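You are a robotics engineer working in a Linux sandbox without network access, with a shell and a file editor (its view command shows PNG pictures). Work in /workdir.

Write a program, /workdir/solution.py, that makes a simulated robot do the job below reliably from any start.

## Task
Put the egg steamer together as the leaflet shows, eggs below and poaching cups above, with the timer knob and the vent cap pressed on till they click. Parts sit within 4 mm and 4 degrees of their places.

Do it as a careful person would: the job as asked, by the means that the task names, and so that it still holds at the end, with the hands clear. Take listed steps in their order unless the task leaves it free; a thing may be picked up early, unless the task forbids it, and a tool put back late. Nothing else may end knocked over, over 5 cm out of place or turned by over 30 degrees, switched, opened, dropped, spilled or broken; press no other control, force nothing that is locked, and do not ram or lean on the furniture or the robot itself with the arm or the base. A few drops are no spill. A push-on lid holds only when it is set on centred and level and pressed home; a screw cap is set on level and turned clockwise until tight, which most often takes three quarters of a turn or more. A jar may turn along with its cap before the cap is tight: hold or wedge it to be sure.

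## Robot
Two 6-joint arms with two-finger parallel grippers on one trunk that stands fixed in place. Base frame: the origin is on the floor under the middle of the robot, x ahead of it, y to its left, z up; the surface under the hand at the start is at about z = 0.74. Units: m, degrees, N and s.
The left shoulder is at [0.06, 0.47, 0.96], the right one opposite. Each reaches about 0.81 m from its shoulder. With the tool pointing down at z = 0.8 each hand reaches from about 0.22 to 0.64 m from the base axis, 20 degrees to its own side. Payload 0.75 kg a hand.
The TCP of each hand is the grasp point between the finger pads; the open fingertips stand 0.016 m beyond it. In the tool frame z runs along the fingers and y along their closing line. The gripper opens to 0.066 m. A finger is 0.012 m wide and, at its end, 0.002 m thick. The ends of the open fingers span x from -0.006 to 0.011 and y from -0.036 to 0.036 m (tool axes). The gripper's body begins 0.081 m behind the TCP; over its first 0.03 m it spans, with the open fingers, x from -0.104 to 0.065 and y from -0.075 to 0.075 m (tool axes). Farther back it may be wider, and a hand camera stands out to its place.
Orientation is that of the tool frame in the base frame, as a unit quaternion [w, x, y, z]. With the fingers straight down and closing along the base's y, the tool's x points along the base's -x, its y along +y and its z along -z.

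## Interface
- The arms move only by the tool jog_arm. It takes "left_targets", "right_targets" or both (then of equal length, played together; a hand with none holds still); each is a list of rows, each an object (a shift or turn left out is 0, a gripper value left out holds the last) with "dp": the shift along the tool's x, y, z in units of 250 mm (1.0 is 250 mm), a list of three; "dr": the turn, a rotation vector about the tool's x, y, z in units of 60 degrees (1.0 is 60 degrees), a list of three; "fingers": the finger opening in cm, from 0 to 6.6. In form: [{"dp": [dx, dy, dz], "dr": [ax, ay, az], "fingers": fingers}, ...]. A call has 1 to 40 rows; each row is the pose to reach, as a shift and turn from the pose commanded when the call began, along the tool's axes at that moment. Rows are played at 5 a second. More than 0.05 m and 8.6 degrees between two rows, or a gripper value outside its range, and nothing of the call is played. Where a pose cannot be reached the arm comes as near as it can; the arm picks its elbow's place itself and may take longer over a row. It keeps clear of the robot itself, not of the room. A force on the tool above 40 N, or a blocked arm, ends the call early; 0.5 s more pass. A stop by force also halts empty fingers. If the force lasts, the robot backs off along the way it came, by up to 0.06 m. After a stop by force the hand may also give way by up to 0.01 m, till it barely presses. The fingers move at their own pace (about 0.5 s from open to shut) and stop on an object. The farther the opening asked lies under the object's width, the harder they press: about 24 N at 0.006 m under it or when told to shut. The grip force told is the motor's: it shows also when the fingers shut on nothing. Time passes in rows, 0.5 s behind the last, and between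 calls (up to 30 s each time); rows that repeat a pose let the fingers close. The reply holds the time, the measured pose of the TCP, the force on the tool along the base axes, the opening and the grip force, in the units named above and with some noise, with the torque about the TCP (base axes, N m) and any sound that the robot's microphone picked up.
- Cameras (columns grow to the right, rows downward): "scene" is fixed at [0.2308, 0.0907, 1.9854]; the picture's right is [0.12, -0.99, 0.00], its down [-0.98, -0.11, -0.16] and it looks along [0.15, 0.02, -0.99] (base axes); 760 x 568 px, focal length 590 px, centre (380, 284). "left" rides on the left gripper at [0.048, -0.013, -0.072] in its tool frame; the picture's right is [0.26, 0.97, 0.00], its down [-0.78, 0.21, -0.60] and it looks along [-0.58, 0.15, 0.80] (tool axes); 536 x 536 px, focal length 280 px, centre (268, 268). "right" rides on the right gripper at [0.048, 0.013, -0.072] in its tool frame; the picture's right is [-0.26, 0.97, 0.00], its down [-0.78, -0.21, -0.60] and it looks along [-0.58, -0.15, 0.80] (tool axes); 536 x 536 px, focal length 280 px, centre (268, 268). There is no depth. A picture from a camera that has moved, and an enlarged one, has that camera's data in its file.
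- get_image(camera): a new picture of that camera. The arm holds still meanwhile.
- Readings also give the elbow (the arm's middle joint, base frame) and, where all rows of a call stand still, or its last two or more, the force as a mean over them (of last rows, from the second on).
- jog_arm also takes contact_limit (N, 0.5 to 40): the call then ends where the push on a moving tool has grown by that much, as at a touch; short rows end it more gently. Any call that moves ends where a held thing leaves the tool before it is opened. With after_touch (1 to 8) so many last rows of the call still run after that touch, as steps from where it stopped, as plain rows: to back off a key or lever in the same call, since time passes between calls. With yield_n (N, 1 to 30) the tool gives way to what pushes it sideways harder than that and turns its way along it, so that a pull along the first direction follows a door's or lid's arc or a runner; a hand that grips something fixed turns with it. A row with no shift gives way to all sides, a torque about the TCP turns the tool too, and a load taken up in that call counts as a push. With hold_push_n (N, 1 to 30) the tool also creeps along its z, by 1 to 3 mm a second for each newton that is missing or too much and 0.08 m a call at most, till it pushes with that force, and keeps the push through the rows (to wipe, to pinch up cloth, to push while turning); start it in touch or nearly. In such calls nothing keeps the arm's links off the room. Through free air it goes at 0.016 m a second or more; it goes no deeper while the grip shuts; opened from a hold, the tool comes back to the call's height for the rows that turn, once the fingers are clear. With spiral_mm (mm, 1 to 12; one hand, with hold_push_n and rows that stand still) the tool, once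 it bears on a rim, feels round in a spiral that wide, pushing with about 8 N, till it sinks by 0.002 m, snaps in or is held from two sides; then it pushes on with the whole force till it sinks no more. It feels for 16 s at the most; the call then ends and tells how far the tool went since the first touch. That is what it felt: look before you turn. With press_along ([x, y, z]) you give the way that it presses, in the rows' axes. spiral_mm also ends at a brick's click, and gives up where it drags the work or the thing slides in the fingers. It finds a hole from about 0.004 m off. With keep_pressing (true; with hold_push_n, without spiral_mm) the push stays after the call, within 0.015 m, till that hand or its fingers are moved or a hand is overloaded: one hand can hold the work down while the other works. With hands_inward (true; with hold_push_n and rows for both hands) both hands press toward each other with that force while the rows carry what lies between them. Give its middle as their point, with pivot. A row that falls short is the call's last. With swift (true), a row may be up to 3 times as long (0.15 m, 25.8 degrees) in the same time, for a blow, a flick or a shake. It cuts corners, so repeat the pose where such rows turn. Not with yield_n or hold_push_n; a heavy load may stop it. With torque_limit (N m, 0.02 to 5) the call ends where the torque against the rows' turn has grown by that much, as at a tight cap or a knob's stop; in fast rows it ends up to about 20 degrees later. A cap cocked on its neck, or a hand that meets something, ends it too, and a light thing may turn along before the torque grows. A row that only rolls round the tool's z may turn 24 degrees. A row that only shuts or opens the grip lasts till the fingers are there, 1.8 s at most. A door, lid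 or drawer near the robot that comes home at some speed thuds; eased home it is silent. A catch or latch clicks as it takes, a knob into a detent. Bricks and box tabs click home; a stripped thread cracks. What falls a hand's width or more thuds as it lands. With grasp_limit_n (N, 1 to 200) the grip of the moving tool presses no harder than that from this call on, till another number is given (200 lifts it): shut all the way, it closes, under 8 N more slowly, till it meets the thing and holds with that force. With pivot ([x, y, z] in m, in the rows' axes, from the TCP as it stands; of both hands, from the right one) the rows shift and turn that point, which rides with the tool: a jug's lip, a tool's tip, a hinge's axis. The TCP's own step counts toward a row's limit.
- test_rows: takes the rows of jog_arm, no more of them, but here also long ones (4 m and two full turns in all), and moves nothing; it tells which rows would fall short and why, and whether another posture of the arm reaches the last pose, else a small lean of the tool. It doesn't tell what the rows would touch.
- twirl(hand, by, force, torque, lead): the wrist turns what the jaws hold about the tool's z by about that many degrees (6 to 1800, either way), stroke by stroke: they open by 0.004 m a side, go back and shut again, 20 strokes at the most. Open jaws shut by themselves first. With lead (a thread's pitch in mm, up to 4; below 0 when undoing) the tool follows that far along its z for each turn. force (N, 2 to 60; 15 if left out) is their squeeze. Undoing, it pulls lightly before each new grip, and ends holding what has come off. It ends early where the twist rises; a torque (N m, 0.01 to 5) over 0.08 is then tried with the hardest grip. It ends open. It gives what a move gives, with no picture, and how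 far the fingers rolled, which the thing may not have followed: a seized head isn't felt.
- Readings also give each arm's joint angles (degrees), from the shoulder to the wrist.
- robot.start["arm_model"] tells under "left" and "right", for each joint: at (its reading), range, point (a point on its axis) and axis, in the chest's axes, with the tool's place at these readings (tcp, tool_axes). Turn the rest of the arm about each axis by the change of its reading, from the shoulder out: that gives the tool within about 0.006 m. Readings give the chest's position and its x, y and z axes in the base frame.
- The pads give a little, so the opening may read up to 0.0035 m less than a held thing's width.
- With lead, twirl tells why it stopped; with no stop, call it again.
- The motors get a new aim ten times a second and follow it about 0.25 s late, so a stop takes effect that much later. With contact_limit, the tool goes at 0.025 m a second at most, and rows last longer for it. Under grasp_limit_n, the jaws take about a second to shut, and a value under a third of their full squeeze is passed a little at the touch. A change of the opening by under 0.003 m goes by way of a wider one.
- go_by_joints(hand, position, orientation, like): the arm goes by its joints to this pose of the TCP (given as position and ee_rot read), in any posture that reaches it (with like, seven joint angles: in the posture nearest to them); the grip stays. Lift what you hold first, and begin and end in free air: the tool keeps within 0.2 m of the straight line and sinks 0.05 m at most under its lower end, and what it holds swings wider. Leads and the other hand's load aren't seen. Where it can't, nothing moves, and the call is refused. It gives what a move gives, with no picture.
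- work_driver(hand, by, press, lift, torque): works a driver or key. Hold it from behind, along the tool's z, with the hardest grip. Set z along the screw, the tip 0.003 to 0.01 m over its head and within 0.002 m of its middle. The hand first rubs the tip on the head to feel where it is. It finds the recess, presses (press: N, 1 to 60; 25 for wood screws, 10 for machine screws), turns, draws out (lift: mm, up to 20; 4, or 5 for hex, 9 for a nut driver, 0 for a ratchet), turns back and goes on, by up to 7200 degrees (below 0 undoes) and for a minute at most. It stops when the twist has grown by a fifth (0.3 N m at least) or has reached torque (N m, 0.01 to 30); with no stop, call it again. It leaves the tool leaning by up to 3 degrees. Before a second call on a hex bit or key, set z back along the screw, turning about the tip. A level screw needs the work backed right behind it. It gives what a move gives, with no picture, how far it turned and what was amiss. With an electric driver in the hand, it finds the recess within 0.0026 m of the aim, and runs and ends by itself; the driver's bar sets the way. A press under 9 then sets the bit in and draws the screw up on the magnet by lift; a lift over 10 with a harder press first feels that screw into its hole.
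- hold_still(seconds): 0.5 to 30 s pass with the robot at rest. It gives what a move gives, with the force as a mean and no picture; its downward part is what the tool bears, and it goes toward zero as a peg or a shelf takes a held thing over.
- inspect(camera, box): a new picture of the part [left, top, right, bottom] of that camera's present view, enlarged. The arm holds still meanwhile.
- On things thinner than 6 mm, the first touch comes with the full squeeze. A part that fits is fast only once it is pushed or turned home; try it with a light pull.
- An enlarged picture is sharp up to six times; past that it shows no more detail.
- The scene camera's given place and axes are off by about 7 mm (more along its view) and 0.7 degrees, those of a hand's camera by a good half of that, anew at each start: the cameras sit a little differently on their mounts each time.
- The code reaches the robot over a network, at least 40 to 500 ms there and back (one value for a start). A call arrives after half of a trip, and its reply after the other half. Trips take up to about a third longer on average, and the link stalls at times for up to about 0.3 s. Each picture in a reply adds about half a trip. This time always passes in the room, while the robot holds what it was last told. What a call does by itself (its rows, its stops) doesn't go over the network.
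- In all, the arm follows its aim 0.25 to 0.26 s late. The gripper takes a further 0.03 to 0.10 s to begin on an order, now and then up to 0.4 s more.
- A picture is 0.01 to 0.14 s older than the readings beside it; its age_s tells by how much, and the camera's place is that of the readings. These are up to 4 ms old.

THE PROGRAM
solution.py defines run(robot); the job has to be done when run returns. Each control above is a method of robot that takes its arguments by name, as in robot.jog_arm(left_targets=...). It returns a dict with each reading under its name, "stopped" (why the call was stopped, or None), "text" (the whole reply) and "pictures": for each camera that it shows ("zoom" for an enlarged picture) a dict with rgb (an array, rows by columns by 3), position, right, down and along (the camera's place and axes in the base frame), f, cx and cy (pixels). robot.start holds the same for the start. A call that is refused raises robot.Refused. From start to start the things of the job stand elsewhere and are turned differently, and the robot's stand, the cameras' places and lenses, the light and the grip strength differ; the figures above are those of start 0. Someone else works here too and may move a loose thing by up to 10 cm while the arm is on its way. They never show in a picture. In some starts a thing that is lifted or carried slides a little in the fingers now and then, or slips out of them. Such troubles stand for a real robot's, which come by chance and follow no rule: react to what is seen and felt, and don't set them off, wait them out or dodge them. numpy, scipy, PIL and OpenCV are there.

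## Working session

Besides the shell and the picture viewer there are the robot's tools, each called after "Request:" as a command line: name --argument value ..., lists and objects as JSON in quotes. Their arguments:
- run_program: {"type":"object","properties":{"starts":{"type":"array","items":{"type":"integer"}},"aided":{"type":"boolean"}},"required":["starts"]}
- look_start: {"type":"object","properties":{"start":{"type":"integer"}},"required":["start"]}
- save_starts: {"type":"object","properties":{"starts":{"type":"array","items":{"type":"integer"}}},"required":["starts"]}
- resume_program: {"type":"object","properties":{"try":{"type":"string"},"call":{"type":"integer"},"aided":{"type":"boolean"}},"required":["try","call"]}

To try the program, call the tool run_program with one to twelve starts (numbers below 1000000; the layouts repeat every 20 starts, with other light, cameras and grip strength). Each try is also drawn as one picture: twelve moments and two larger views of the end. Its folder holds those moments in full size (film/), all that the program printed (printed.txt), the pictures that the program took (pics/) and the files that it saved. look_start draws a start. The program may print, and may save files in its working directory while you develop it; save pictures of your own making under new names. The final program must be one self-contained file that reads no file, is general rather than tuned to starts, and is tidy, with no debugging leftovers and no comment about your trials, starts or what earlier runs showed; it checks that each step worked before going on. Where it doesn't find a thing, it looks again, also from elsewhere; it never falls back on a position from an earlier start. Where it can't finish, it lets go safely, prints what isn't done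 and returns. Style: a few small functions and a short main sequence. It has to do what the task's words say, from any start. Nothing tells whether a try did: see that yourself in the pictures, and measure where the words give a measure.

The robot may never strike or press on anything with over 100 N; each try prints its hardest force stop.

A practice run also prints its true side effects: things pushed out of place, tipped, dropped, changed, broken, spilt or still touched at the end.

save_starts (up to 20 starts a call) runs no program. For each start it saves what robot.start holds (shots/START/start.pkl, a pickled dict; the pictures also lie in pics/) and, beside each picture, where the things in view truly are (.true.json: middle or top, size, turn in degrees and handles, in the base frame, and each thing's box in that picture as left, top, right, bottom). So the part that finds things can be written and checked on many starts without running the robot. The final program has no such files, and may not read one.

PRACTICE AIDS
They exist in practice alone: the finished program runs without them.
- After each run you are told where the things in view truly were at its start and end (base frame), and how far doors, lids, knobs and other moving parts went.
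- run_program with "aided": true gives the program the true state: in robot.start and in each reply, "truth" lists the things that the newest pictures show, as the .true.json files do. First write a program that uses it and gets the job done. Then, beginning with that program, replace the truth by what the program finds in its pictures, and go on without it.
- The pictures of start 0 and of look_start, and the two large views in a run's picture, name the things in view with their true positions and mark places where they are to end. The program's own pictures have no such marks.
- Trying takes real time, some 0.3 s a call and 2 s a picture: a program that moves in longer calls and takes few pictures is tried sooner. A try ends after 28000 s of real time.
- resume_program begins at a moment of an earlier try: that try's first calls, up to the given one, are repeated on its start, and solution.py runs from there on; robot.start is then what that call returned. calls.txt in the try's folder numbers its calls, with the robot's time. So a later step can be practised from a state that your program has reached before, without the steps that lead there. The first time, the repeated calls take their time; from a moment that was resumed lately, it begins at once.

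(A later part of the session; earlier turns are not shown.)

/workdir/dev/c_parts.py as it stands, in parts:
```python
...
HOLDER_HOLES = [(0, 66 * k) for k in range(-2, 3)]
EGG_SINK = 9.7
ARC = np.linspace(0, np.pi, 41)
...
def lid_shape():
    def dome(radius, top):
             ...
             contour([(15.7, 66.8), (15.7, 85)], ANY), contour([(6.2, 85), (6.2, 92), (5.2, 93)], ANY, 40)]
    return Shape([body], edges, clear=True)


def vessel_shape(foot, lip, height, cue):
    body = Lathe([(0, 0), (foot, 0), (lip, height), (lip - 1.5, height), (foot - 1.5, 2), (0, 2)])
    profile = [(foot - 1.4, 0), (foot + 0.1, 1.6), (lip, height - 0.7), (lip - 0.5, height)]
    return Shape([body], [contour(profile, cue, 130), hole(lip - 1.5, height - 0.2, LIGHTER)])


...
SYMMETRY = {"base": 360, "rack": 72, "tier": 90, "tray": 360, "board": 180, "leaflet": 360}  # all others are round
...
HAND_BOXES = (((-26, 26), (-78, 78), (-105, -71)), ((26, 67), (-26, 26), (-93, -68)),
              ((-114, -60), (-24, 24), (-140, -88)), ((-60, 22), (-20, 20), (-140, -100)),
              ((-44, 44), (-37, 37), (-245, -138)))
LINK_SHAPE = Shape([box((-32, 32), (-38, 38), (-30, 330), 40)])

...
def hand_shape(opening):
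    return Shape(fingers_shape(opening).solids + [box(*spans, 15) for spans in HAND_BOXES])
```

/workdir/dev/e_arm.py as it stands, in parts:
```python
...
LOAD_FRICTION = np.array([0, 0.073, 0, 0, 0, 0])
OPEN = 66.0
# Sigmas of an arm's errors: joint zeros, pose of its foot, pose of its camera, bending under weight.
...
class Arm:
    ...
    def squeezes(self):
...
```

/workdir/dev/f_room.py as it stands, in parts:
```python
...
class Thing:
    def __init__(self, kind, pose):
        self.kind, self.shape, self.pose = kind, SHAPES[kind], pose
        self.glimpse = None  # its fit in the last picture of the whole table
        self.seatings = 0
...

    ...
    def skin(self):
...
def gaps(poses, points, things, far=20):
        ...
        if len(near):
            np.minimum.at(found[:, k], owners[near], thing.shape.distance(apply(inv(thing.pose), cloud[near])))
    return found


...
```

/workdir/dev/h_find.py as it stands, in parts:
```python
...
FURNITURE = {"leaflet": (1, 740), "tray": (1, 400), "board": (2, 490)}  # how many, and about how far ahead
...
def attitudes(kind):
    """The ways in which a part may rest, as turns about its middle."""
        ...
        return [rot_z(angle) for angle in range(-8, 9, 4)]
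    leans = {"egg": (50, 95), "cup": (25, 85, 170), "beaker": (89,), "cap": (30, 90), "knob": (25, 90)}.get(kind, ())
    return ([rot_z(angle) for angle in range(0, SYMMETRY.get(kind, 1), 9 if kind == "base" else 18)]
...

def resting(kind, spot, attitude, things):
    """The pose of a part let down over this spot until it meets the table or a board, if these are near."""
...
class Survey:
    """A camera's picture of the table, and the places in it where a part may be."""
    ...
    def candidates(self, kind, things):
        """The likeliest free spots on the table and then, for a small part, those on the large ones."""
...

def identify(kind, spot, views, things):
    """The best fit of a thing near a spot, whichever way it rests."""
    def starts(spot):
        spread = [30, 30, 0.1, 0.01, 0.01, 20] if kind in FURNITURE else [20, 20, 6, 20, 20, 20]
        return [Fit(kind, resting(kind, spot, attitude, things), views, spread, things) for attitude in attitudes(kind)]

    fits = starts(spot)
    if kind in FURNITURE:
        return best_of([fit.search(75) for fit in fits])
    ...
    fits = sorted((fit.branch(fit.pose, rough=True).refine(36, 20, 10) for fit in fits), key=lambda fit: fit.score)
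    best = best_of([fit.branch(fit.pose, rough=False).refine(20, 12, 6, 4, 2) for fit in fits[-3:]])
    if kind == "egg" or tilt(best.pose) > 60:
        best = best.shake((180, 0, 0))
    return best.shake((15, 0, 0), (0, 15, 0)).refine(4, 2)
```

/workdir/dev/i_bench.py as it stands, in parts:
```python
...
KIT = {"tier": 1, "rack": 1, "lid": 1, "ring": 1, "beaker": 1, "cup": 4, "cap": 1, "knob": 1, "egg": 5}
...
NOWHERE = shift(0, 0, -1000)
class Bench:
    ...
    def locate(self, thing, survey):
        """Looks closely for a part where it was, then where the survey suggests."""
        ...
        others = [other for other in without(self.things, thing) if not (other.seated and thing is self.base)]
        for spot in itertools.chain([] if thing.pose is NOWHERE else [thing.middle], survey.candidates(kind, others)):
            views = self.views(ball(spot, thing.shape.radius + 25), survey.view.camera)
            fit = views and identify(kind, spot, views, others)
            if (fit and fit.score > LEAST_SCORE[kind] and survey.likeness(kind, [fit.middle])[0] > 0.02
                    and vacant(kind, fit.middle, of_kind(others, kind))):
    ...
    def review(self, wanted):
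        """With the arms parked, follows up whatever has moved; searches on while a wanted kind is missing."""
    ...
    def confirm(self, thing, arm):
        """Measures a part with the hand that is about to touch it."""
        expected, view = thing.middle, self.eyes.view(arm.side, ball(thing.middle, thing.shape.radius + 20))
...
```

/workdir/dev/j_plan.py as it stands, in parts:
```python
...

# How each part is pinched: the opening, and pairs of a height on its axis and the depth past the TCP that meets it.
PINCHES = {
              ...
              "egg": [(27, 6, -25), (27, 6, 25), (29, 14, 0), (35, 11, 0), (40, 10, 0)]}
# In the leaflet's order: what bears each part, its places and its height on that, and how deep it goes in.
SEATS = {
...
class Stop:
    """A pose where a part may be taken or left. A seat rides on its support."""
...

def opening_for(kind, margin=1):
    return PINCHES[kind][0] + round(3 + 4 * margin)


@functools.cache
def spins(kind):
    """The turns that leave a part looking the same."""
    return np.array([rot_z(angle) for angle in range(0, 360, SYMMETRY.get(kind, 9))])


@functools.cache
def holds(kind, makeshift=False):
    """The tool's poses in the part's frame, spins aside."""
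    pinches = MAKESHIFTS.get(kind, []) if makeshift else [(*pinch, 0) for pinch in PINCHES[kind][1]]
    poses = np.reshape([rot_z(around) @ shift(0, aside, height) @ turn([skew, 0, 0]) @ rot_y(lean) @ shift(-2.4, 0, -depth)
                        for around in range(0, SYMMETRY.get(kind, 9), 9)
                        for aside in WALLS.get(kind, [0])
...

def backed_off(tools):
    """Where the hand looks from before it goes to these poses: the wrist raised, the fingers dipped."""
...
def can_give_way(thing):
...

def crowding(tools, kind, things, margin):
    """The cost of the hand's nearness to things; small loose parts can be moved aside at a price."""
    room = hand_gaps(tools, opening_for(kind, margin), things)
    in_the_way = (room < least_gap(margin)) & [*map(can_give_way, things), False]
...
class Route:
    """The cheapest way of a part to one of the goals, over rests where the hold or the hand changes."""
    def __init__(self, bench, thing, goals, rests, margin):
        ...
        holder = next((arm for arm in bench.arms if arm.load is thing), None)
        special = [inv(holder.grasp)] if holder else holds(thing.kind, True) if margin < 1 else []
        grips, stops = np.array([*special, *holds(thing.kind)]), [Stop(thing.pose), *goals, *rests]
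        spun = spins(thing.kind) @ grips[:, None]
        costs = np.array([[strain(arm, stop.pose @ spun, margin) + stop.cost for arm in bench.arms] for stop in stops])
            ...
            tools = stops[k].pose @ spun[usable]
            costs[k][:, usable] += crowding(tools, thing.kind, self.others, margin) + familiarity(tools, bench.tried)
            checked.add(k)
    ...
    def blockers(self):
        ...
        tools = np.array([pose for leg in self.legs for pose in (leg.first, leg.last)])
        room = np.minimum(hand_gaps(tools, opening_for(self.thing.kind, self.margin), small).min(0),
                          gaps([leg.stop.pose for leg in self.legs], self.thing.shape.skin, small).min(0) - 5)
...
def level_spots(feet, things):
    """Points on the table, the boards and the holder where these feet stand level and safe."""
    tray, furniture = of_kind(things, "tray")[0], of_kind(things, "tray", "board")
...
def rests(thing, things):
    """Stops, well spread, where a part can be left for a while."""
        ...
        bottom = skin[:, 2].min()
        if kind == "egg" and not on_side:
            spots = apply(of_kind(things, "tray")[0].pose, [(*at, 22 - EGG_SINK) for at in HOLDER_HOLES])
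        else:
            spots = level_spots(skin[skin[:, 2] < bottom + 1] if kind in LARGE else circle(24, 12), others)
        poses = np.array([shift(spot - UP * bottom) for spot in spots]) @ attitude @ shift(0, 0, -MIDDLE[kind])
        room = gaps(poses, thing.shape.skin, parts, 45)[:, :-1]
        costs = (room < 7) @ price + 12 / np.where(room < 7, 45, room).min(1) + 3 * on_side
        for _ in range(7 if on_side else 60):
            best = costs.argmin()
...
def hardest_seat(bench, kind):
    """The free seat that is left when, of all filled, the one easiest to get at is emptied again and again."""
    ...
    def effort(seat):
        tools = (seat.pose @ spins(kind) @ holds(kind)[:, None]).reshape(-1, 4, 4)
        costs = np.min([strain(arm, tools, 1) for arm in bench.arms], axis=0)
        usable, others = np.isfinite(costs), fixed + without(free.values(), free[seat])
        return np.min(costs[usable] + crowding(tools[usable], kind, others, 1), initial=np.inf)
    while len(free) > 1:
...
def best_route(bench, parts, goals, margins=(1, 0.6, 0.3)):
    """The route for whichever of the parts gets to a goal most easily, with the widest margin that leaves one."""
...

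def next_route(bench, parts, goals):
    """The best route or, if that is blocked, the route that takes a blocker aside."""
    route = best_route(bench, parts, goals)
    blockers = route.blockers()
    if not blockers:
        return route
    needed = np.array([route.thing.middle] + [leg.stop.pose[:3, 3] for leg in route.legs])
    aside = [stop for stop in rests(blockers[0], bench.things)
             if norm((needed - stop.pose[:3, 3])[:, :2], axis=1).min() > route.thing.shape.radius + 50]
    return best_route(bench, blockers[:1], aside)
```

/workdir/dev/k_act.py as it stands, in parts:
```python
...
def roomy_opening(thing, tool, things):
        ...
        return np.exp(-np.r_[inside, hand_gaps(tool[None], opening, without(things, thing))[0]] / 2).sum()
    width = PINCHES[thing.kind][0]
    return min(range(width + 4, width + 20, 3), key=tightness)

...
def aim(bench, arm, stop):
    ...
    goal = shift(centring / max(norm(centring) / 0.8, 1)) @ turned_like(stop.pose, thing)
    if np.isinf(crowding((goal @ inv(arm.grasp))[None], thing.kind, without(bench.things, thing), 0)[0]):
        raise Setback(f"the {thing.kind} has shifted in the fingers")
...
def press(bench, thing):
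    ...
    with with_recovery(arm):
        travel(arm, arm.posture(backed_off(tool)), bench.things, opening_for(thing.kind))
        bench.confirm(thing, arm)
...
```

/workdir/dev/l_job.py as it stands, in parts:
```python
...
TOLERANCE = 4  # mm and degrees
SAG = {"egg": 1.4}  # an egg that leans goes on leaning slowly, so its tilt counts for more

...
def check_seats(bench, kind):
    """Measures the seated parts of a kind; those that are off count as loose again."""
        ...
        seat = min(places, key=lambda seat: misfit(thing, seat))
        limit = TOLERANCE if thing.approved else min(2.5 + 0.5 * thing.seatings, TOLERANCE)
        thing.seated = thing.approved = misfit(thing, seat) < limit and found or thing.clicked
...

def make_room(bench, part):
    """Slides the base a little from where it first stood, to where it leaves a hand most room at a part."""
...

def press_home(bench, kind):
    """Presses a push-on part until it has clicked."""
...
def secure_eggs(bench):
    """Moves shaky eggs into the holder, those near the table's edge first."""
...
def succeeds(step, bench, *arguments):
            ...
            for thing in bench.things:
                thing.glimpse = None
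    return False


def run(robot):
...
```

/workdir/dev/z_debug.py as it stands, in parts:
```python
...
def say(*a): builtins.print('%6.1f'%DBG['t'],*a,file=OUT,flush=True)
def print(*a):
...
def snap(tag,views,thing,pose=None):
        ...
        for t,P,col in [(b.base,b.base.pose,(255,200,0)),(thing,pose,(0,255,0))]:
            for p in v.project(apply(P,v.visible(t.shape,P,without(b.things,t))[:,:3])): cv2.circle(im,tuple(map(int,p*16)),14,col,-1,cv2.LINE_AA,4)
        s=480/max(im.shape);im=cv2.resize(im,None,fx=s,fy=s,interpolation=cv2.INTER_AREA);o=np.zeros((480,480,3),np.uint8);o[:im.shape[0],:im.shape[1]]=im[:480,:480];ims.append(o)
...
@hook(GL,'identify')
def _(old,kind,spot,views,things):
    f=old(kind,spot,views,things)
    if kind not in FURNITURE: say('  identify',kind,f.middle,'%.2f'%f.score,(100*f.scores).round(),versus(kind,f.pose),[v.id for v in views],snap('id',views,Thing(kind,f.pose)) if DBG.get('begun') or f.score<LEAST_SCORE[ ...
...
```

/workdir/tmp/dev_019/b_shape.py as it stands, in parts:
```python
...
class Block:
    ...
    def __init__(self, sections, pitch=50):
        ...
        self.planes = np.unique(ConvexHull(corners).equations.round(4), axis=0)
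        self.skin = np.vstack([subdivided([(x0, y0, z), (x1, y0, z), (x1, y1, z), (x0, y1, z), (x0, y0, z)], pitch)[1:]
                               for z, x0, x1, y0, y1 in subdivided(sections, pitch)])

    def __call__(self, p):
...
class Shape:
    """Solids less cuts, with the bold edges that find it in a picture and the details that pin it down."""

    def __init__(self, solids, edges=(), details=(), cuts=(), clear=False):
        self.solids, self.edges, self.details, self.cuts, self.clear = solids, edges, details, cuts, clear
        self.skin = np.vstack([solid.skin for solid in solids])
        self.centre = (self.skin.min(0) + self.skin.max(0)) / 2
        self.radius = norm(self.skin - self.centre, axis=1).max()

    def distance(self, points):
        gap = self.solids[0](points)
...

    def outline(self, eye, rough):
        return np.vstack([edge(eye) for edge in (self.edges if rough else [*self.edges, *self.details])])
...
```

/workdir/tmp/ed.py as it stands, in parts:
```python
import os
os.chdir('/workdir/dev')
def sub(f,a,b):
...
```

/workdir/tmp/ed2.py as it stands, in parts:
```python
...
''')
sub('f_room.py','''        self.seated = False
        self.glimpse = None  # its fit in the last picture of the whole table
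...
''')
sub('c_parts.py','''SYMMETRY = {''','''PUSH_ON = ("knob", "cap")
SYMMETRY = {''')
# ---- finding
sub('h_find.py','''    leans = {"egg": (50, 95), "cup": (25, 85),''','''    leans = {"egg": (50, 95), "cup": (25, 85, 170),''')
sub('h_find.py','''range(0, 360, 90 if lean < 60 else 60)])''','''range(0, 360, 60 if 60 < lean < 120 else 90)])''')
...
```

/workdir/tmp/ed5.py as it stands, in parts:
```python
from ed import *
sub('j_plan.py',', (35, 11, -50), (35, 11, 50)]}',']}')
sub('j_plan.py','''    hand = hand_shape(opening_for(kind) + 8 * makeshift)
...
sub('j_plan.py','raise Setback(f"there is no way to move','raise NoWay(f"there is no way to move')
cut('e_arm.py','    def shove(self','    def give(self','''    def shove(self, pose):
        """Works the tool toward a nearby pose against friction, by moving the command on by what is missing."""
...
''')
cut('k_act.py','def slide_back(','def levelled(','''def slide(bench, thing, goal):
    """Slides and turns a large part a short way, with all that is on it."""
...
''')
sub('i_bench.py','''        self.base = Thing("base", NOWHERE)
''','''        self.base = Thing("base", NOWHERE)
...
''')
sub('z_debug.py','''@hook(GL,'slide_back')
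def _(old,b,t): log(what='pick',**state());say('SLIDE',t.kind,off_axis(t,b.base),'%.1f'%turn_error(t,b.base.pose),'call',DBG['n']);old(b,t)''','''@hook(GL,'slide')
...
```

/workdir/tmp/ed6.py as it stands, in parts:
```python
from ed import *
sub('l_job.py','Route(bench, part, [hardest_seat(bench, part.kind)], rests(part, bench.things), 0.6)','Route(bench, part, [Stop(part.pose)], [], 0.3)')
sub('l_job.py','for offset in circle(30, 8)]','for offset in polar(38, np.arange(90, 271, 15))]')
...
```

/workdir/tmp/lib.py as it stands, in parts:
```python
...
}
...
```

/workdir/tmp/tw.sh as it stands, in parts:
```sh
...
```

```bash
cd /workdir/tmp; cat > q5.py <<'E'
from runlog import *
R=Run('022_start50')
b=R.state([p for p in R.picks if p['t']>400][0]);e=min(of_kind(b.things,'egg'),key=lambda t:norm(t.middle-[648,37,768]));p=b.base.pose
oth=without(b.things,e);H=np.array([*holds('egg'),*holds('egg',True)]);tools=(e.pose@spins('egg')@H[:,None]).reshape(-1,4,4);a=b.arms[0];print(a.errors)
c=strain(a,tools,.3);u=np.isfinite(c)
parts=[fingers_shape(45).skin]+[box(*s,15).skin for s in HAND_BOXES]
for o in[(0,0,0),(0,-38,0),(-10,-37,0),(-20,-30,0)]:
    b.move(b.base,shift(*o)@p);g=hand_gaps(tools[u],45,oth);print(o)
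    for i in np.argsort(-g.min(1))[:4]:
        T=tools[u][i];print('  ',a.postures(T).round(),'lean %.0f'%(180-tilt(T)),(inv(T)@e.pose@shift(0,0,28))[:3,3],[(k,float(round(x,1))) for k,x in zip([t.kind for t in oth]+['T'],g[i]) if x<8],np.array([gaps([T],P,oth)[0].min() for P in parts]))
E
python3 q5.py; ./tw.sh 022_start50 679 740 'anchor|misfit|refit egg' | cut -c1-130 | head -20
```

```text
[ -1.8  -0.3   0.1   3.2  -2.7   0.4 -12.9   4.5   0.2   0.1   0.1  -0.    1.5  -2.6  -7.7  -0.5   0.2   0.2   0.    0.    0.1  -0.1]
(0, 0, 0)
   [-37.  70.  38.  19.  27. -28.] lean 50 [11.7 -0.  17.6] [('base', -2.2), ('rack', 0.6)] [-2.2  9.4 -2.2 20.  20.  20. ]
   [-34.  69.  40.  -2.  24.  -1.] lean 50 [11.7 -0.  17.6] [('base', -3.6), ('rack', 0.8)] [-3.   8.8 -3.6 20.  20.  20. ]
   [-37.  68.  43.  27.  22. -36.] lean 53 [12.1 -0.  17.1] [('base', -5.4), ('rack', -1.6)] [-2.8  6.  -5.4 20.  20.  20. ]
   [-34.  69.  40.  -2.  24.  -1.] lean 50 [ 7.8 -0.  15.4] [('base', -5.8), ('rack', -1.8)] [-5.8  5.1 -5.5 20.  20.  20. ]
(0, -38, 0)
   [-29.  70.  45. -71.  24.  79.] lean 59 [ 3.3 -0.  14.5] [('base', -0.8), ('rack', 1.4)] [ 6.8 -0.8 16.2 20.  20.  18.3]
   [-28.  70.  47. -82.  24.  90.] lean 62 [ 8.6  0.  14.2] [('base', -1.4), ('rack', 0.6)] [ 6.8 -1.4 15.4 20.  20.  15.6]
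   [-29.  70.  44. -69.  25.  76.] lean 59 [ 8.5  0.  14.5] [('base', -1.8), ('rack', 1.2)] [ 7.  -1.8 20.  20.  20.  20. ]
   [-28.  69.  47. -81.  24.  88.] lean 62 [13.1 -0.  15.4] [('base', -1.8), ('rack', 1.4)] [ 7.  -1.8 19.9 20.  20.  20. ]
(-10, -37, 0)
   [-32.  70.  38. -24.  27.  26.] lean 50 [11.7  0.  17.6] [('base', 4.2)] [ 4.2  9.4 20.  20.  20.  20. ]
   [-32.  68.  43. -32.  22.  34.] lean 53 [12.1  0.  17.1] [('base', 3.6)] [ 3.6  5.5 20.  20.  20.  20. ]
   [-29.  69.  44. -67.  25.  75.] lean 59 [12.8  0.  16. ] [('base', 2.8), ('rack', 7.0)] [14.   2.8 20.  20.  20.  20. ]
   [-32.  67.  46. -44.  17.  46.] lean 56 [12.5  0.  16.5] [('base', 2.7)] [ 3.2  2.7 20.  20.  20.  20. ]
(-20, -30, 0)
   [-32.  70.  38. -24.  27.  26.] lean 50 [11.7  0.  17.6] [] [ 8.2  9.7 20.  20.  20.  20. ]
   [-32.  68.  43. -32.  22.  34.] lean 53 [12.1  0.  17.1] [('base', 6.1)] [ 7.4  6.1 20.  20.  20.  20. ]
   [-32.  67.  46. -44.  17.  46.] lean 56 [12.5  0.  16.5] [('base', 4.1)] [ 6.6  4.1 20.  20.  20.  20. ]
   [-32.  70.  40. -26.  25.  28.] lean 50 [ 3.2 -0.  14.6] [('base', 4.0)] [ 6.4  4.  20.  20.  20.  20. ]
 679.8 shove 7 [9.8 36.5 0. ] [-0. 0. -0.] -> [-11. -8.4 -0.7] [-0.5 0.4 -1.2] F [7.7, -11.5, 2.9]
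 681.0 grip 9 ->8.5 0.0
 690.6 identify base [482.5 -1.7 790.4] 0.64 [74. 49. 66.] err [-5.5 6.2 2.4] tilt 0.0/0 [178, 179, 180] d042
 690.6 CHECK egg True [3.8 3. 1.9 1.9]
 690.6 PICK egg left [649. 38. 768.] tilt 1 lean 50 call 371 cpu 176
 722.4 land 2 miss [-0.3 -0.4 0.5] q [-32. 68. 42. -26. 26. -151.]
 723.5 sunk [0.1 -0. -0.4] F [-9.1, 6.1, 3.4]
 724.9 grip 0 ->40.6 16.5
 726.7 PLACE egg seat [439. 24. 787.] tilt 0 lean 51 call 378
```

```bash
cd /workdir; cp -r dev tmp/dev_022; cat tmp/ed.py; cd tmp; cat > fix1.py <<'E'
from ed import *
import os;os.chdir('/workdir/dev')
# --- solid obstacles, face points
sub('b_shape.py','''        self.skin = np.vstack([subdivided([(x0, y0, z), (x1, y0, z), (x1, y1, z), (x0, y1, z), (x0, y0, z)], pitch)[1:]
                               for z, x0, x1, y0, y1 in subdivided(sections, pitch)])
''','''        sides = [subdivided([(x0, y0, z), (x1, y0, z), (x1, y1, z), (x0, y1, z), (x0, y0, z)], pitch)[1:]
                 for z, x0, x1, y0, y1 in subdivided(sections, pitch)]
        z, x0, x1, y0, y1 = sections[-1]
        end = [subdivided([(x, y0, z), (x, y1, z)], pitch)[1:-1] for x in np.arange(x0 + pitch, x1, pitch)]
        self.skin = np.vstack(sides + end)
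''')
sub('b_shape.py','''    """Solids less cuts, with the bold edges that find it in a picture and the details that pin it down."""

    def __init__(self, solids, edges=(), details=(), cuts=(), clear=False):
        self.solids, self.edges, self.details, self.cuts, self.clear = solids, edges, details, cuts, clear
''','''    """Solids less cuts, with the bold edges that find it in a picture and the details that pin it down.

    Hollows are the spaces inside thin walls; they count as solid for whatever has to keep clear.
    """

    def __init__(self, solids, edges=(), details=(), cuts=(), hollows=(), clear=False):
        self.solids, self.cuts, self.hollows = solids, cuts, hollows
        self.edges, self.details, self.clear = edges, details, clear
''')
sub('b_shape.py','''    def outline(self, eye, rough):''','''    def clearance(self, points):
        return np.min([solid(points) for solid in (self.distance, *self.hollows)], axis=0)

    def outline(self, eye, rough):''')
sub('f_room.py','thing.shape.distance(apply(inv(thing.pose), cloud[near]))','thing.shape.clearance(apply(inv(thing.pose), cloud[near]))')
sub('c_parts.py','''    return Shape([body], edges, clear=True)


def vessel''','''    return Shape([body], edges, hollows=[Lathe(dome(84, 67) + [(0, 67), (0, 0)])], clear=True)


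def vessel''')
sub('c_parts.py','''    return Shape([body], [contour(profile, cue, 130), hole(lip - 1.5, height - 0.2, LIGHTER)])
''','''    return Shape([body], [contour(profile, cue, 130), hole(lip - 1.5, height - 0.2, LIGHTER)],
                 hollows=[Lathe([(0, 0), *profile, (0, height)])])
''')
sub('c_parts.py','''              ((-114, -60), (-24, 24), (-140, -88)), ((-60, 22), (-20, 20), (-140, -100)),
              ((-44, 44), (-37, 37), (-245, -138)))
''','''              ((-114, -60), (-24, 24), (-140, -88)))
WRIST_BOXES = (((-60, 22), (-20, 20), (-140, -100)), ((-44, 44), (-37, 37), (-245, -138)))
''')
sub('c_parts.py','''    return Shape(fingers_shape(opening).solids + [box(*spans, 15) for spans in HAND_BOXES])''',
'''    return Shape(fingers_shape(opening).solids + [box(*spans, 10.5) for spans in HAND_BOXES]
                 + [box(*spans, 19) for spans in WRIST_BOXES])''')
# --- pinches
cut('j_plan.py','# How each part is pinched','# In the leaflet','''# How a part is pinched: its width, the good grasps, and ever weaker ones for where there is no other way. A grasp
# is a height on the part's axis, the depth past the TCP that meets it, and the closing line's skew against square.
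Pinch = collections.namedtuple("Pinch", "width good makeshift", defaults=[()])
PINCHES = {
    "knob": Pinch(35, [(13, 9, 0)], [(15, 13, 0)]), "beaker": Pinch(38, [(46, 6, 0), (32, 6, 0)], [(54, 13, 0)]),
    "egg": Pinch(41, [(26, 7, 0)], [(27, 6, -25), (27, 6, 25), (29, 14, 0), (35, 11, 0), (40, 10, 0)]),
    "cup": Pinch(46, [(23, 8, 0)], [(26, 13, 0)]), "cap": Pinch(28, [(11, 9, 0)], [(13, 12, 0), (14, 15.5, 0)]),
    "rack": Pinch(17, [(55, 8, 0)]), "ring": Pinch(3, [(48, 6, 0)]), "tier": Pinch(17, [(49, 8, 0)]),
    "lid": Pinch(31, [(77, 9, 0)]), "base": Pinch(5, [(63, 12, 0)]),
}
EGG_ENDS = Pinch(57, [(28.5, 8, 90)])
WALLS = {"ring": (-83.5, 83.5), "base": (-88.6, 88.6)}  # these are pinched so far from their axis
''')
sub('j_plan.py','''def opening_for(kind, margin=1):
    return PINCHES[kind][0] + round(3 + 4 * margin)''','''def opening_for(thing, margin=1):
    return thing.pinch.width + round(3 + 4 * margin)''')
cut('j_plan.py','@functools.cache\ndef holds','def backed_off','''@functools.cache
def holds(kind, opening, *grasps):
    """The tool's poses in the part's frame, spins aside."""
    poses = np.reshape([rot_z(around) @ shift(0, aside, height) @ turn([skew, 0, 0]) @ rot_y(lean) @ shift(-2.4, 0, -depth)
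                        for around in range(0, SYMMETRY.get(kind, 9), 9)
                        for aside in WALLS.get(kind, [0])
                        for height, depth, skew in grasps
                        for lean in (range(112, 249, 4) if kind in LARGE else range(0, 360, 6 if skew else 3))], (-1, 4, 4))
    return poses[gaps(poses, hand_shape(opening).skin, [Thing(kind, np.eye(4))])[:, 0] > 1]


''')
sub('j_plan.py','''def crowding(tools, kind, things, margin):''','''def crowding(tools, part, things, margin):''')
sub('j_plan.py','''room = hand_gaps(tools, opening_for(kind, margin), things)''','''room = hand_gaps(tools, opening_for(part, margin), things)''')
sub('j_plan.py','''        special = [inv(holder.grasp)] if holder else holds(thing.kind, True) if margin < 1 else []
        grips, stops = np.array([*special, *holds(thing.kind)]), [Stop(thing.pose), *goals, *rests]
''','''        good, makeshift = (holds(thing.kind, opening_for(thing), *grasps) for grasps in thing.pinch[1:])
        special = [inv(holder.grasp)] if holder else makeshift if margin < 1 else []
        grips, stops = np.array([*special, *good]), [Stop(thing.pose), *goals, *rests]
''')
sub('j_plan.py','crowding(tools, thing.kind, self.others, margin)','crowding(tools, thing, self.others, margin)')
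sub('j_plan.py','opening_for(self.thing.kind, self.margin)','opening_for(self.thing, self.margin)')
sub('j_plan.py','''        tools = (seat.pose @ spins(kind) @ holds(kind)[:, None]).reshape(-1, 4, 4)
''','''        part = free[seat]
        tools = (seat.pose @ spins(kind) @ holds(kind, opening_for(part), *part.pinch.good)[:, None]).reshape(-1, 4, 4)
''')
sub('j_plan.py','''fixed + without(free.values(), free[seat])
        return np.min(costs[usable] + crowding(tools[usable], kind, others, 1)''','''fixed + without(free.values(), part)
        return np.min(costs[usable] + crowding(tools[usable], part, others, 1)''')
sub('f_room.py','''        self.glimpse = None''','''        self.pinch = PINCHES.get(kind)
        self.glimpse = None''')
sub('k_act.py','''    width = PINCHES[thing.kind][0]
    return min(range(width + 4, width + 20, 3), key=tightness)''','''    return min(range(thing.pinch.width + 4, min(thing.pinch.width + 20, OPEN), 3), key=tightness)''')
sub('e_arm.py','OPEN = 66.0','OPEN = 66')
sub('k_act.py','''    width = PINCHES[thing.kind][0]
    if not (arm.squeezes() and 0.8 * width - 4 < arm.opening < 1.3 * width + 1):''','''    if not (arm.squeezes() and 0.8 * thing.pinch.width - 4 < arm.opening < 1.3 * thing.pinch.width + 1):''')
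sub('k_act.py','[None], thing.kind, without','[None], thing, without')
sub('k_act.py','opening_for(thing.kind)','opening_for(thing)')
# --- rests
sub('j_plan.py','''    """Points on the table, the boards and the holder where these feet stand level and safe."""''','''    """Points on the table and the boards where these feet stand level and safe."""''')
sub('j_plan.py','''        if kind == "egg" and not on_side:
            spots = apply(of_kind(things, "tray")[0].pose, [(*at, 22 - EGG_SINK) for at in HOLDER_HOLES])
        else:
            spots = level_spots(skin[skin[:, 2] < bottom + 1] if kind in LARGE else circle(24, 12), others)
''','''        spots = level_spots(skin[skin[:, 2] < bottom + 1] if kind in LARGE else circle(24, 12), others)
        if kind == "egg":
            nests = apply(of_kind(things, "tray")[0].pose, [(*at, 22 - EGG_SINK[int(on_side)]) for at in HOLDER_HOLES])
            spots = np.vstack([nests, spots]) if on_side else nests
''')
sub('c_parts.py','EGG_SINK = 9.7','EGG_SINK = (9.7, 4.3)  # into a hole of the holder: standing, lying')
cut('j_plan.py','def next_route','\n\n\n\n'[:0] or None,'') if 0 else None
sub('j_plan.py','''    route = best_route(bench, parts, goals)
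    blockers = route.blockers()
    if not blockers:
        return route
    needed = np.array([route.thing.middle] + [leg.stop.pose[:3, 3] for leg in route.legs])
    aside = [stop for stop in rests(blockers[0], bench.things)
             if norm((needed - stop.pose[:3, 3])[:, :2], axis=1).min() > route.thing.shape.radius + 50]
    return best_route(bench, blockers[:1], aside)
''','''    route = best_route(bench, parts, goals)
    needed = np.array([route.thing.middle] + [leg.stop.pose[:3, 3] for leg in route.legs])
    for _ in range(3):
        for blocker in route.blockers()[:1]:
            aside = [stop for stop in rests(blocker, bench.things)
                     if norm((needed - stop.pose[:3, 3])[:, :2], axis=1).min() > parts[0].shape.radius + 50]
            route = best_route(bench, [blocker], aside)
    return route


def effort_to_take(bench, part):
    """The cost of taking hold of a part where it is; infinite if no hand can."""
    return Route(bench, part, [Stop(part.pose)], [], 0.3).cost
''')
E
python3 fix1.py; grep -n "PICK egg.*tilt \(8\|9\)" ../runs/022_start*/out.txt | grep -E "7[78][0-9]\.\]" | cut -d: -f3 | cut -c1-70; grep -h "identify egg" ../runs/022_start{41,51}/out.txt | grep -E "77[89]\.[0-9]\].*tilt (8|9)" | head -4 | cut -c1-130; sed -n '/^def level_spots/,/^def rests/p' ../dev/j_plan.py
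```

```text
import os
os.chdir('/workdir/dev')
def sub(f,a,b):
    s=open(f).read();assert s.count(a)==1,(f,a,s.count(a));open(f,'w').write(s.replace(a,b))
def cut(f,a,b,new):
    s=open(f).read();i=s.index(a);j=s.index(b,i+1) if b else len(s);open(f,'w').write(s[:i]+new+s[j:])
 746.7 PICK egg left [418. 182. 779.] tilt 94 lean 40 call 414 cpu 168
1514.0 PICK egg left [352. -85. 770.] tilt 89 lean 47 call 856 cpu 366
 578.4 PICK egg left [428. 321. 770.] tilt 89 lean 32 call 321 cpu 136
 681.5 PICK egg right [ 307. -168.  770.] tilt 88 lean 46 call 385 cpu
 786.3 PICK egg left [ 309. -171.  770.] tilt 89 lean 44 call 441 cpu 
 729.2 PICK egg right [387. -48. 770.] tilt 89 lean 35 call 385 cpu 17
 949.9 PICK egg left [460. 412. 771.] tilt 90 lean 48 call 505 cpu 225
 729.6 PICK egg right [ 477. -431.  770.] tilt 89 lean 44 call 388 cpu
 831.2 PICK egg right [ 354. -320.  770.] tilt 89 lean 47 call 445 cpu
 462.5 PICK egg left [646. 268. 770.] tilt 88 lean 30 call 262 cpu 117
 563.7 PICK egg right [410.  93. 779.] tilt 91 lean 43 call 320 cpu 13
 804.5 PICK egg right [411.  94. 779.] tilt 96 lean 48 call 457 cpu 18
1067.8 PICK egg left [418. 188. 778.] tilt 95 lean 47 call 564 cpu 225
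1086.9 PICK egg right [325. -52. 770.] tilt 88 lean 37 call 548 cpu 21
1221.3 PICK egg left [384. 429. 771.] tilt 89 lean 53 call 615 cpu 243
1297.3 PICK egg right [ 347. -215.  770.] tilt 88 lean 46 call 676 cpu
 698.6 PICK egg left [451. 386. 770.] tilt 90 lean 45 call 354 cpu 159
 818.6 PICK egg right [429. -51. 778.] tilt 97 lean 46 call 414 cpu 18
 746.7   identify egg [418.2 181.6 778.7] 0.61 [66. 72. 45.] err [-0.8 -1.1  0.2] tilt 94.0/94 [202, 203, 204] d049
 563.7   identify egg [410.3  93.3 778.5] 0.64 [72. 79. 40.] err [1.6 1.3 0.4] tilt 90.7/92 [162, 163, 164] d031
 804.5   identify egg [411.2  94.4 778.6] 0.64 [72. 74. 48.] err [1.3 1.4 0.5] tilt 96.0/97 [219, 220, 221] d060
1530.3   identify egg [ 413.8 -102.3  779.6] 0.65 [63. 80. 53.] err [-0.1  1.1  0.1] tilt 8.3/9 [466, 467, 468] d179
def level_spots(feet, things):
    """Points on the table and the boards where these feet stand level and safe."""
    tray, furniture = of_kind(things, "tray")[0], of_kind(things, "tray", "board")
    grid = apply(tray.pose, [(x, y, 0) for x in range(-66, 270, 11) for y in range(-594, 595, 22)])
    points = grid[:, None] + feet * [1, 1, 0]
    ground = np.where(apply(inv(tray.pose), points)[..., 0] > -102, 0, -TABLE)
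    for level, thing in itertools.product((BOARD, 22), furniture):
        outside = thing.shape.distance(apply(inv(thing.pose), points + UP * (level - 4)))
        ground = np.where(outside < -3, level, np.where(outside < 3, level + 1, ground))
    heights = ground.max(1)
    reach = np.where((ground == heights[:, None] // 2 * 2)[..., None], feet @ circle(1, 12).T, -99).max(1).min(1)
    return (grid + UP * (heights // 2 * 2)[:, None])[(reach > 18) & (np.abs(grid[:, 1]) < 430)]


def rests(thing, things):
```

```bash
cd /workdir/tmp; cat > fix2.py <<'E'
from ed import *
sub('j_plan.py','[(reach > 18) & (np.abs(grid[:, 1]) < 430)]','[(reach > 18) & (heights < 22) & (np.abs(grid[:, 1]) < 430)]')
sub('j_plan.py','''        costs = (room < 7) @ price + 12 / np.where(room < 7, 45, room).min(1) + 3 * on_side
        for _ in range(7 if on_side else 60):''','''        may_roll = on_side & (spots[:, 2] < TABLE + BOARD + 2)
        costs = (room < 7) @ price + 12 / np.where(room < 7, 45, room).min(1) + on_side + 3 * may_roll
        for _ in range(8 if on_side else 60):''')
# --- identify
sub('h_find.py','''    leans = {"egg": (50, 95), "cup": (25, 85, 170),''','''    leans = {"egg": (50, 95), "cup": (25, 81, 170),''')
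sub('h_find.py','''def identify(kind, spot, views, things):
    """The best fit of a thing near a spot, whichever way it rests."""
    def starts(spot):
        spread = [30, 30, 0.1, 0.01, 0.01, 20] if kind in FURNITURE else [20, 20, 6, 20, 20, 20]
        return [Fit(kind, resting(kind, spot, attitude, things), views, spread, things) for attitude in attitudes(kind)]

    fits = starts(spot)
''','''def identify(kind, spot, views, things, guesses=()):
    """The best fit of a thing near a spot, whichever way it rests; guessed poses get the benefit of the doubt."""
    def starts(spot):
        return [Fit(kind, resting(kind, spot, attitude, things), views, spread, things) for attitude in attitudes(kind)]

    def polished(fit):
        return fit.branch(fit.pose, rough=False).refine(20, 12, 6, 4, 2).shake((15, 0, 0), (0, 15, 0))

    spread = [30, 30, 0.1, 0.01, 0.01, 20] if kind in FURNITURE else [20, 20, 6, 20, 20, 20]
    fits = starts(spot)
''')
sub('h_find.py','''    best = best_of([fit.branch(fit.pose, rough=False).refine(20, 12, 6, 4, 2) for fit in fits[-3:]])
    if kind == "egg" or tilt(best.pose) > 60:
        best = best.shake((180, 0, 0))
    return best.shake((15, 0, 0), (0, 15, 0)).refine(4, 2)
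''','''    best = best_of(map(polished, fits[-3:]))
    if kind == "egg" or tilt(best.pose) > 60:
        best = best.shake((180, 0, 0)).shake((15, 0, 0), (0, 15, 0))
    guessed = [polished(Fit(kind, pose, views, spread, things)) for pose in guesses]
    return max([best] + guessed, key=lambda fit: fit.score * (1.03 if fit in guessed else 1)).refine(4, 2)
''')
sub('i_bench.py','''        for spot in itertools.chain([] if thing.pose is NOWHERE else [thing.middle], survey.candidates(kind, others)):
            views = self.views(ball(spot, thing.shape.radius + 25), survey.view.camera)
            fit = views and identify(kind, spot, views, others)
''','''        for spot in itertools.chain([] if thing.pose is NOWHERE else [thing.middle], survey.candidates(kind, others)):
            views = self.views(ball(spot, thing.shape.radius + 25), survey.view.camera)
            fit = views and identify(kind, spot, views, others, [thing.pose] if norm(spot - thing.middle) < 1 else [])
''')
sub('i_bench.py','''        """Measures a part with the hand that is about to touch it."""''','''        """Measures a part with the hand that is about to touch it; if it is not as expected, looks afresh from there."""''')
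sub('i_bench.py','''            thing.glimpse = None
            raise Setback(f"the {thing.kind} is not where it was")''','''            thing.glimpse = None
            if can_give_way(thing):
                self.locate(thing, Survey(self.eyes.view(arm.side)))
            raise Setback(f"the {thing.kind} is not where it was")''')
# --- job
sub('l_job.py','SAG = {"egg": 1.4}','SAG = {"egg": 1.65}')
sub('l_job.py','min(2.5 + 0.5 * thing.seatings, TOLERANCE)','TOLERANCE - 0.5 * (thing.seatings < 2)')
sub('l_job.py','limit = TOLERANCE if thing.approved else TOLERANCE - 0.5 * (thing.seatings < 2)','limit = TOLERANCE if thing.approved or thing.seatings > 1 else TOLERANCE - 0.5')
cut('l_job.py','def make_room','def press_home','''def take_by_ends(bench, egg):
    """Takes an egg that has rolled against something to a free spot; tells whether there is a way."""
    egg.pinch = EGG_ENDS
    try:
        carry(bench, next_route(bench, [egg], rests(egg, bench.things)))
    except NoWay:
        return False
    finally:
        egg.pinch = PINCHES["egg"]
    return True


def slide_base_from(bench, part):
    """Slides the base a little from where it first stood, so that a hand gets at a part; tells whether that helps."""
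    base, present = bench.base, bench.base.pose
    neighbours = [thing for thing in without(bench.things, base) if not thing.seated]

    def cost(pose):
        if gaps([pose], base.shape.skin, neighbours)[0, :-1].min() < 3:
            return np.inf
        bench.move(base, pose)
        effort = effort_to_take(bench, part)
        bench.move(base, present)
        return effort

    goal = min((shift(offset) @ bench.home for radius in (20, 32) for offset in circle(radius, 36)), key=cost)
    helps = cost(goal) < np.inf
    if helps:
        slide(bench, base, goal)
    return helps


def unseat(bench, kind):
    """Lets the seated parts of a kind be moved again; tells whether there were any."""
    parts = [thing for thing in of_kind(bench.things, kind) if thing.seated]
    for thing in parts:
        thing.seated = thing.approved = False
    return bool(parts)


def make_room(bench, part):
    """Does something for a part that no hand can get at; tells whether there was anything to do."""
    if norm((part.middle - bench.base.middle)[:2]) < 91:
        return unseat(bench, part.kind)
    return part.kind == "egg" and take_by_ends(bench, part) or slide_base_from(bench, part)


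def set_in(bench, kind):
    """Works on the parts of one kind, those that are hemmed in first, until all of them are seen to sit right."""
    fewest, urgent = np.inf, []
    for _ in range(6 + 4 * KIT[kind]):
        bench.review(kind)
        if not check_seats(bench, kind):
            bench.review(kind)
        loose = [thing for thing in of_kind(bench.things, kind) if not thing.seated]
        if not loose:
            return
        if len(loose) < fewest:
            fewest, bench.tried = len(loose), []
        hemmed_in = [thing for thing in loose if effort_to_take(bench, thing) == np.inf]
        if hemmed_in and make_room(bench, hemmed_in[0]):
            urgent = hemmed_in[:1]
            continue
        urgent = [thing for thing in without(loose, *hemmed_in) if thing in urgent]
        try:
            carry(bench, next_route(bench, urgent or loose, [hardest_seat(bench, kind)]))
        except NoWay:
            if hemmed_in or not unseat(bench, kind):
                raise
    raise Setback(f"the {kind} does not come to sit right")


''')
sub('z_debug.py','''def _(old,kind,spot,views,things):
    f=old(kind,spot,views,things)''','''def _(old,kind,spot,views,things,*a):
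    f=old(kind,spot,views,things,*a)''')
sub('z_debug.py','v.visible(t.shape,P,without(b.things,t))','v.visible(t.shape,P,[o for o in without(b.things,t) if o.kind!=t.kind or norm((o.pose-P)[:3,3])>30])')
E
python3 fix2.py; cat par.sh; cat ../dev/g_sight.py | sed -n 1,60p; grep -n "def circle" -A4 ../dev/a_math.py
```

```text
#!/bin/bash
# par.sh script : run on starts 20..39 in two halves
cd /workdir/tmp; cat ../dev/[a-w]_*.py > lib.py; export NOCAT=1 OMP_NUM_THREADS=1 OPENBLAS_NUM_THREADS=1
python $1 $(seq 20 29) > o1.txt 2>&1 & python $1 $(seq 30 39) > o2.txt 2>&1; wait; cat o1.txt o2.txt
# ---------------------------------------------------------------- the cameras

class Eyes:
    """Takes pictures and gives them the calibrated places of their cameras."""

    def __init__(self, robot, arms):
        self.robot, self.arms = robot, {arm.side: arm for arm in arms}
        self.whole = {name: View(picture) for name, picture in robot.start["pictures"].items()}
        self.scene = self.whole["scene"].told

    def place(self, camera):
        return self.scene if camera == "scene" else self.arms[camera].tool() @ self.arms[camera].lens()

    def view(self, camera, points=None):
        """A new picture, enlarged to these points; None if they are out of sight."""
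        whole, frame = self.whole[camera], None
        whole.pose = self.place(camera)
        if points is not None:
            pixels = whole.project(points)
            if whole.holds(pixels).mean() < 0.25:
                return None
            low, high = np.maximum(pixels.min(0), 0), np.minimum(pixels.max(0), whole.size)
            size = np.clip(high - low, whole.size.max() / 6, whole.size)
            corner = np.clip((low + high - size) / 2, 0, whole.size - size)
            frame = np.r_[corner, corner + size].round().astype(int).tolist() if (size < 0.85 * whole.size).any() else None
        reply = self.robot.inspect(camera=camera, box=frame) if frame else self.robot.get_image(camera=camera)
        view = View(reply["pictures"]["zoom" if frame else camera])
        view.camera, view.pose = camera, whole.pose
        view.slack = np.eye(3) * (0.3 if camera == "scene" else 2)
        for side, arm in self.arms.items():
            view.blockers += [(fingers_shape(round(arm.opening)), arm.tool())] if side == camera else arm.bodies()
        return view


def ball(centre, radius):
    return centre + np.vstack([circle(radius * np.cos(a), 8, radius * np.sin(a)) for a in (-1, 0, 1)])


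def base_misfits(arm, errors, sightings, base):
    """How far the base, as seen from each posture, lies from where it stands, in sigmas."""
    lens, misfits = arm.lens(errors), []
    centre = shift(35, 0, 50)
    for q, seen in sightings:
        expected = inv(arm.tool(q, errors) @ lens) @ base.pose @ centre
        sight = (seen @ centre)[:3, 3]
        miss = (sight - expected[:3, 3]) @ swing(UP, sight)[:3, :3]
        misfits += [miss / np.hypot(0.25, norm(sight) * np.array([0.0008, 0.0008, 0.002])),
                    to_twist(inv(expected) @ seen)[3:] / 0.12]
    return np.concatenate(misfits)


def slopes(function, x):
    value = function(x)
    return value, np.array([(function(x + 0.01 * step) - value) / 0.01 for step in np.eye(len(x))]).T


def solve_errors(arm, sightings, base):
    """Robust least squares for the arm's errors; returns each sighting's worst misfit."""
    for _ in range(3):
        misfits, rates = slopes(lambda errors: base_misfits(arm, errors, sightings, base), arm.errors)
92:def circle(radius, count, z=0.0):
93-    return polar(radius, np.arange(count) * 360 / count, z)
94-
95-
96-def subdivided(corners, pitch):
```

```bash
cd /workdir/tmp; cat > fix3.py <<'E'
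from ed import *
sub('l_job.py','''    if norm((part.middle - bench.base.middle)[:2]) < 91:
        return unseat(bench, part.kind)
    return part.kind == "egg" and take_by_ends(bench, part) or slide_base_from(bench, part)
''','''    if part.kind == "egg" and tilt(part.pose) > 60 and take_by_ends(bench, part):
        return True
    on_steamer = norm((part.middle - bench.base.middle)[:2]) < 91
    return unseat(bench, part.kind) if on_steamer else slide_base_from(bench, part)
''')
sub('l_job.py','[0, :-1].min() < 3:','[0, :-1].min() < 4:')
E
python3 fix3.py; cat > p1.py <<'E'
from runlog import *
def bench_of(n):
    d=Data(n);b=Bench(d)
    for a,e in zip(b.arms,d.P[-1]['errors']): a.errors=e
    b.things=[Thing('trunk',np.eye(4))]+[Thing(*f) for f in pickle.load(open(f'furn{n}.pkl','rb'))]+[Thing(k,p) for k,p in pickle.load(open(f'fine{n}.pkl','rb')) if k not in FURNITURE]
    b.base=of_kind(b.things,'base')[0]
    return b
def lean(T): return 180-tilt(T)
def dry(b,kinds=SEATS,secure=True):
    S=[];t0=time.time();b.home=b.base.pose;b.review=lambda k:None;lib.check_seats=lambda b,k:True
    def carry(b,r):
        L=r.legs[0];S.append('%s%s%s%d/%d%s%s'%('E'*(r.thing.pinch is EGG_ENDS),'['+r.thing.kind+']' if r.thing.kind!=K[0] else '',L.arm.side[0],lean(L.first),lean(L.last),'=%.0f'%(r.cost-6) if L.stop.support else ('~' if L.stop.pose[2,3]<778 else 'u') if tilt(L.stop.pose)>9 else '>','' if r.margin==1 else '(m%s)'%r.margin))
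        r.thing.pose=L.stop.pose;r.thing.seated=L.stop.support is not None
    def sl(b,t,g):
        r=Route(b,t,[Stop(t.pose)],[],.6);S.append('slide%s=%.0f'%((g-t.pose)[:2,3],r.cost));b.move(t,g)
    lib.carry,lib.slide=carry,sl;K=[None]
    if secure: secure_eggs(b)
    for kind in kinds:
        S.append(kind+':');K[0]=kind
        try: set_in(b,kind)
        except Setback as e: S.append('FAIL '+str(e));break
        if kind in('egg','cup','cap'):
            t=of_kind(b.things,SEATS[kind][0])[0];S.append('SL%.0f'%(Route(b,t,[Stop(t.pose@rot_z(4))],[],.6).cost-6))
    return '%ds '%(time.time()-t0)+' '.join(S)
if __name__=='__main__':
    for n in map(int,sys.argv[1:]): print(n,dry(bench_of(n)),flush=True)
E
cat > q2.py <<'E'
from p1 import *
R=Run('022_start41');print(dry(R.state([p for p in R.picks if p['t']>460][0]),['egg'],0),flush=True)
R=Run('022_start50');print(dry(R.state([p for p in R.picks if p['t']>400][0]),['egg'],0),flush=True)
R=Run('022_start51');print(dry(R.state(R.V[394]),['egg'],0),flush=True)
R=Run('022_start56');print(dry(R.state([p for p in R.picks if p['t']>1850][0]),['cap'],0),flush=True)
R=Run('022_start59');print(dry(R.state([p for p in R.picks if p['t']>1780][0]),['cap'],0),flush=True)
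R=Run('022_start53');b=R.state(405);V=[R.view(i) for i in(405,406,407)]
cup=[t for t in of_kind(b.things,'cup') if not t.seated][0];t0=time.time();f=identify('cup',cup.middle,V,without(b.things,cup));print(f.score,tilt(f.pose),time.time()-t0)
E
python3 q2.py
```

```text
43s egg: Er18/5u l47/48=9 r47/45=11 l17/18=5 l31/56=9 l2/8u l59/36=9 SL2
81s egg: slide[ -5.6 -31.5]=10 l58/60=60(m0.3) l18/18=4 r8/18=5 l8/9=4 l9/36=6 SL2
130s egg: r44/45> l34/27> r40/25~(m0.6) r52/41=11 r28/29=7 l30/29=7 l24/23=6 r6/14=5 SL3
35s cap: l0/2>(m0.3) r39/39=17 SL12
1s cap: r27/27=23 SL10
0.5581554124881047 80.55396872633197 1.6563568115234375
```

```bash
cd /workdir
cat > dev/x13.py <<'E'

def experiment(robot):
    b=Bench(robot);prepare(b);secure_eggs(b)
    for kind in('knob','cap')[::1 if true_base()[1,3]>80 else -1][:1]:
        t=of_kind(b.things,kind)[0];b.review(kind)
        for k in range(4):
            if tilt(t.pose)>150: break
            goals=[Stop(s.pose@shift(0,0,2*MIDDLE[kind])@rot_y(180),depth=2,cost=s.cost) for s in rests(t,b.things) if tilt(s.pose)<1]
            carry(b,next_route(b,[t],goals));b.review(kind)
        carry(b,next_route(b,[t],[s for s in rests(t,b.things) if tilt(s.pose)<1]))
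    for k in range(2):
        b.review('egg');e=[e for e in of_kind(b.things,'egg') if tilt(e.pose)>60]
        if e: say('PRINT endwise',take_by_ends(b,e[-k]))
    b.review('egg')
def run(robot):
    log(what='start',start={k:v for k,v in robot.start.items()})
    try: experiment(Spy(robot))
    except Exception: say(traceback.format_exc());builtins.print(traceback.format_exc()[-300:])
E
./mk.sh dev dev/x13.py; cat mk.sh; (cd tmp; nohup ./par.sh p1.py > p1.out 2>&1 &)
```

```text
2188 solution.py
#!/bin/bash
cd /workdir; if [ "$1" = final ]; then cat dev/[a-w]_*.py > solution.py; else cat dev/[a-w]_*.py dev/z_debug.py $2 > solution.py; fi; python -c "import ast;ast.parse(open('/workdir/solution.py').read())"; wc -l solution.py
```

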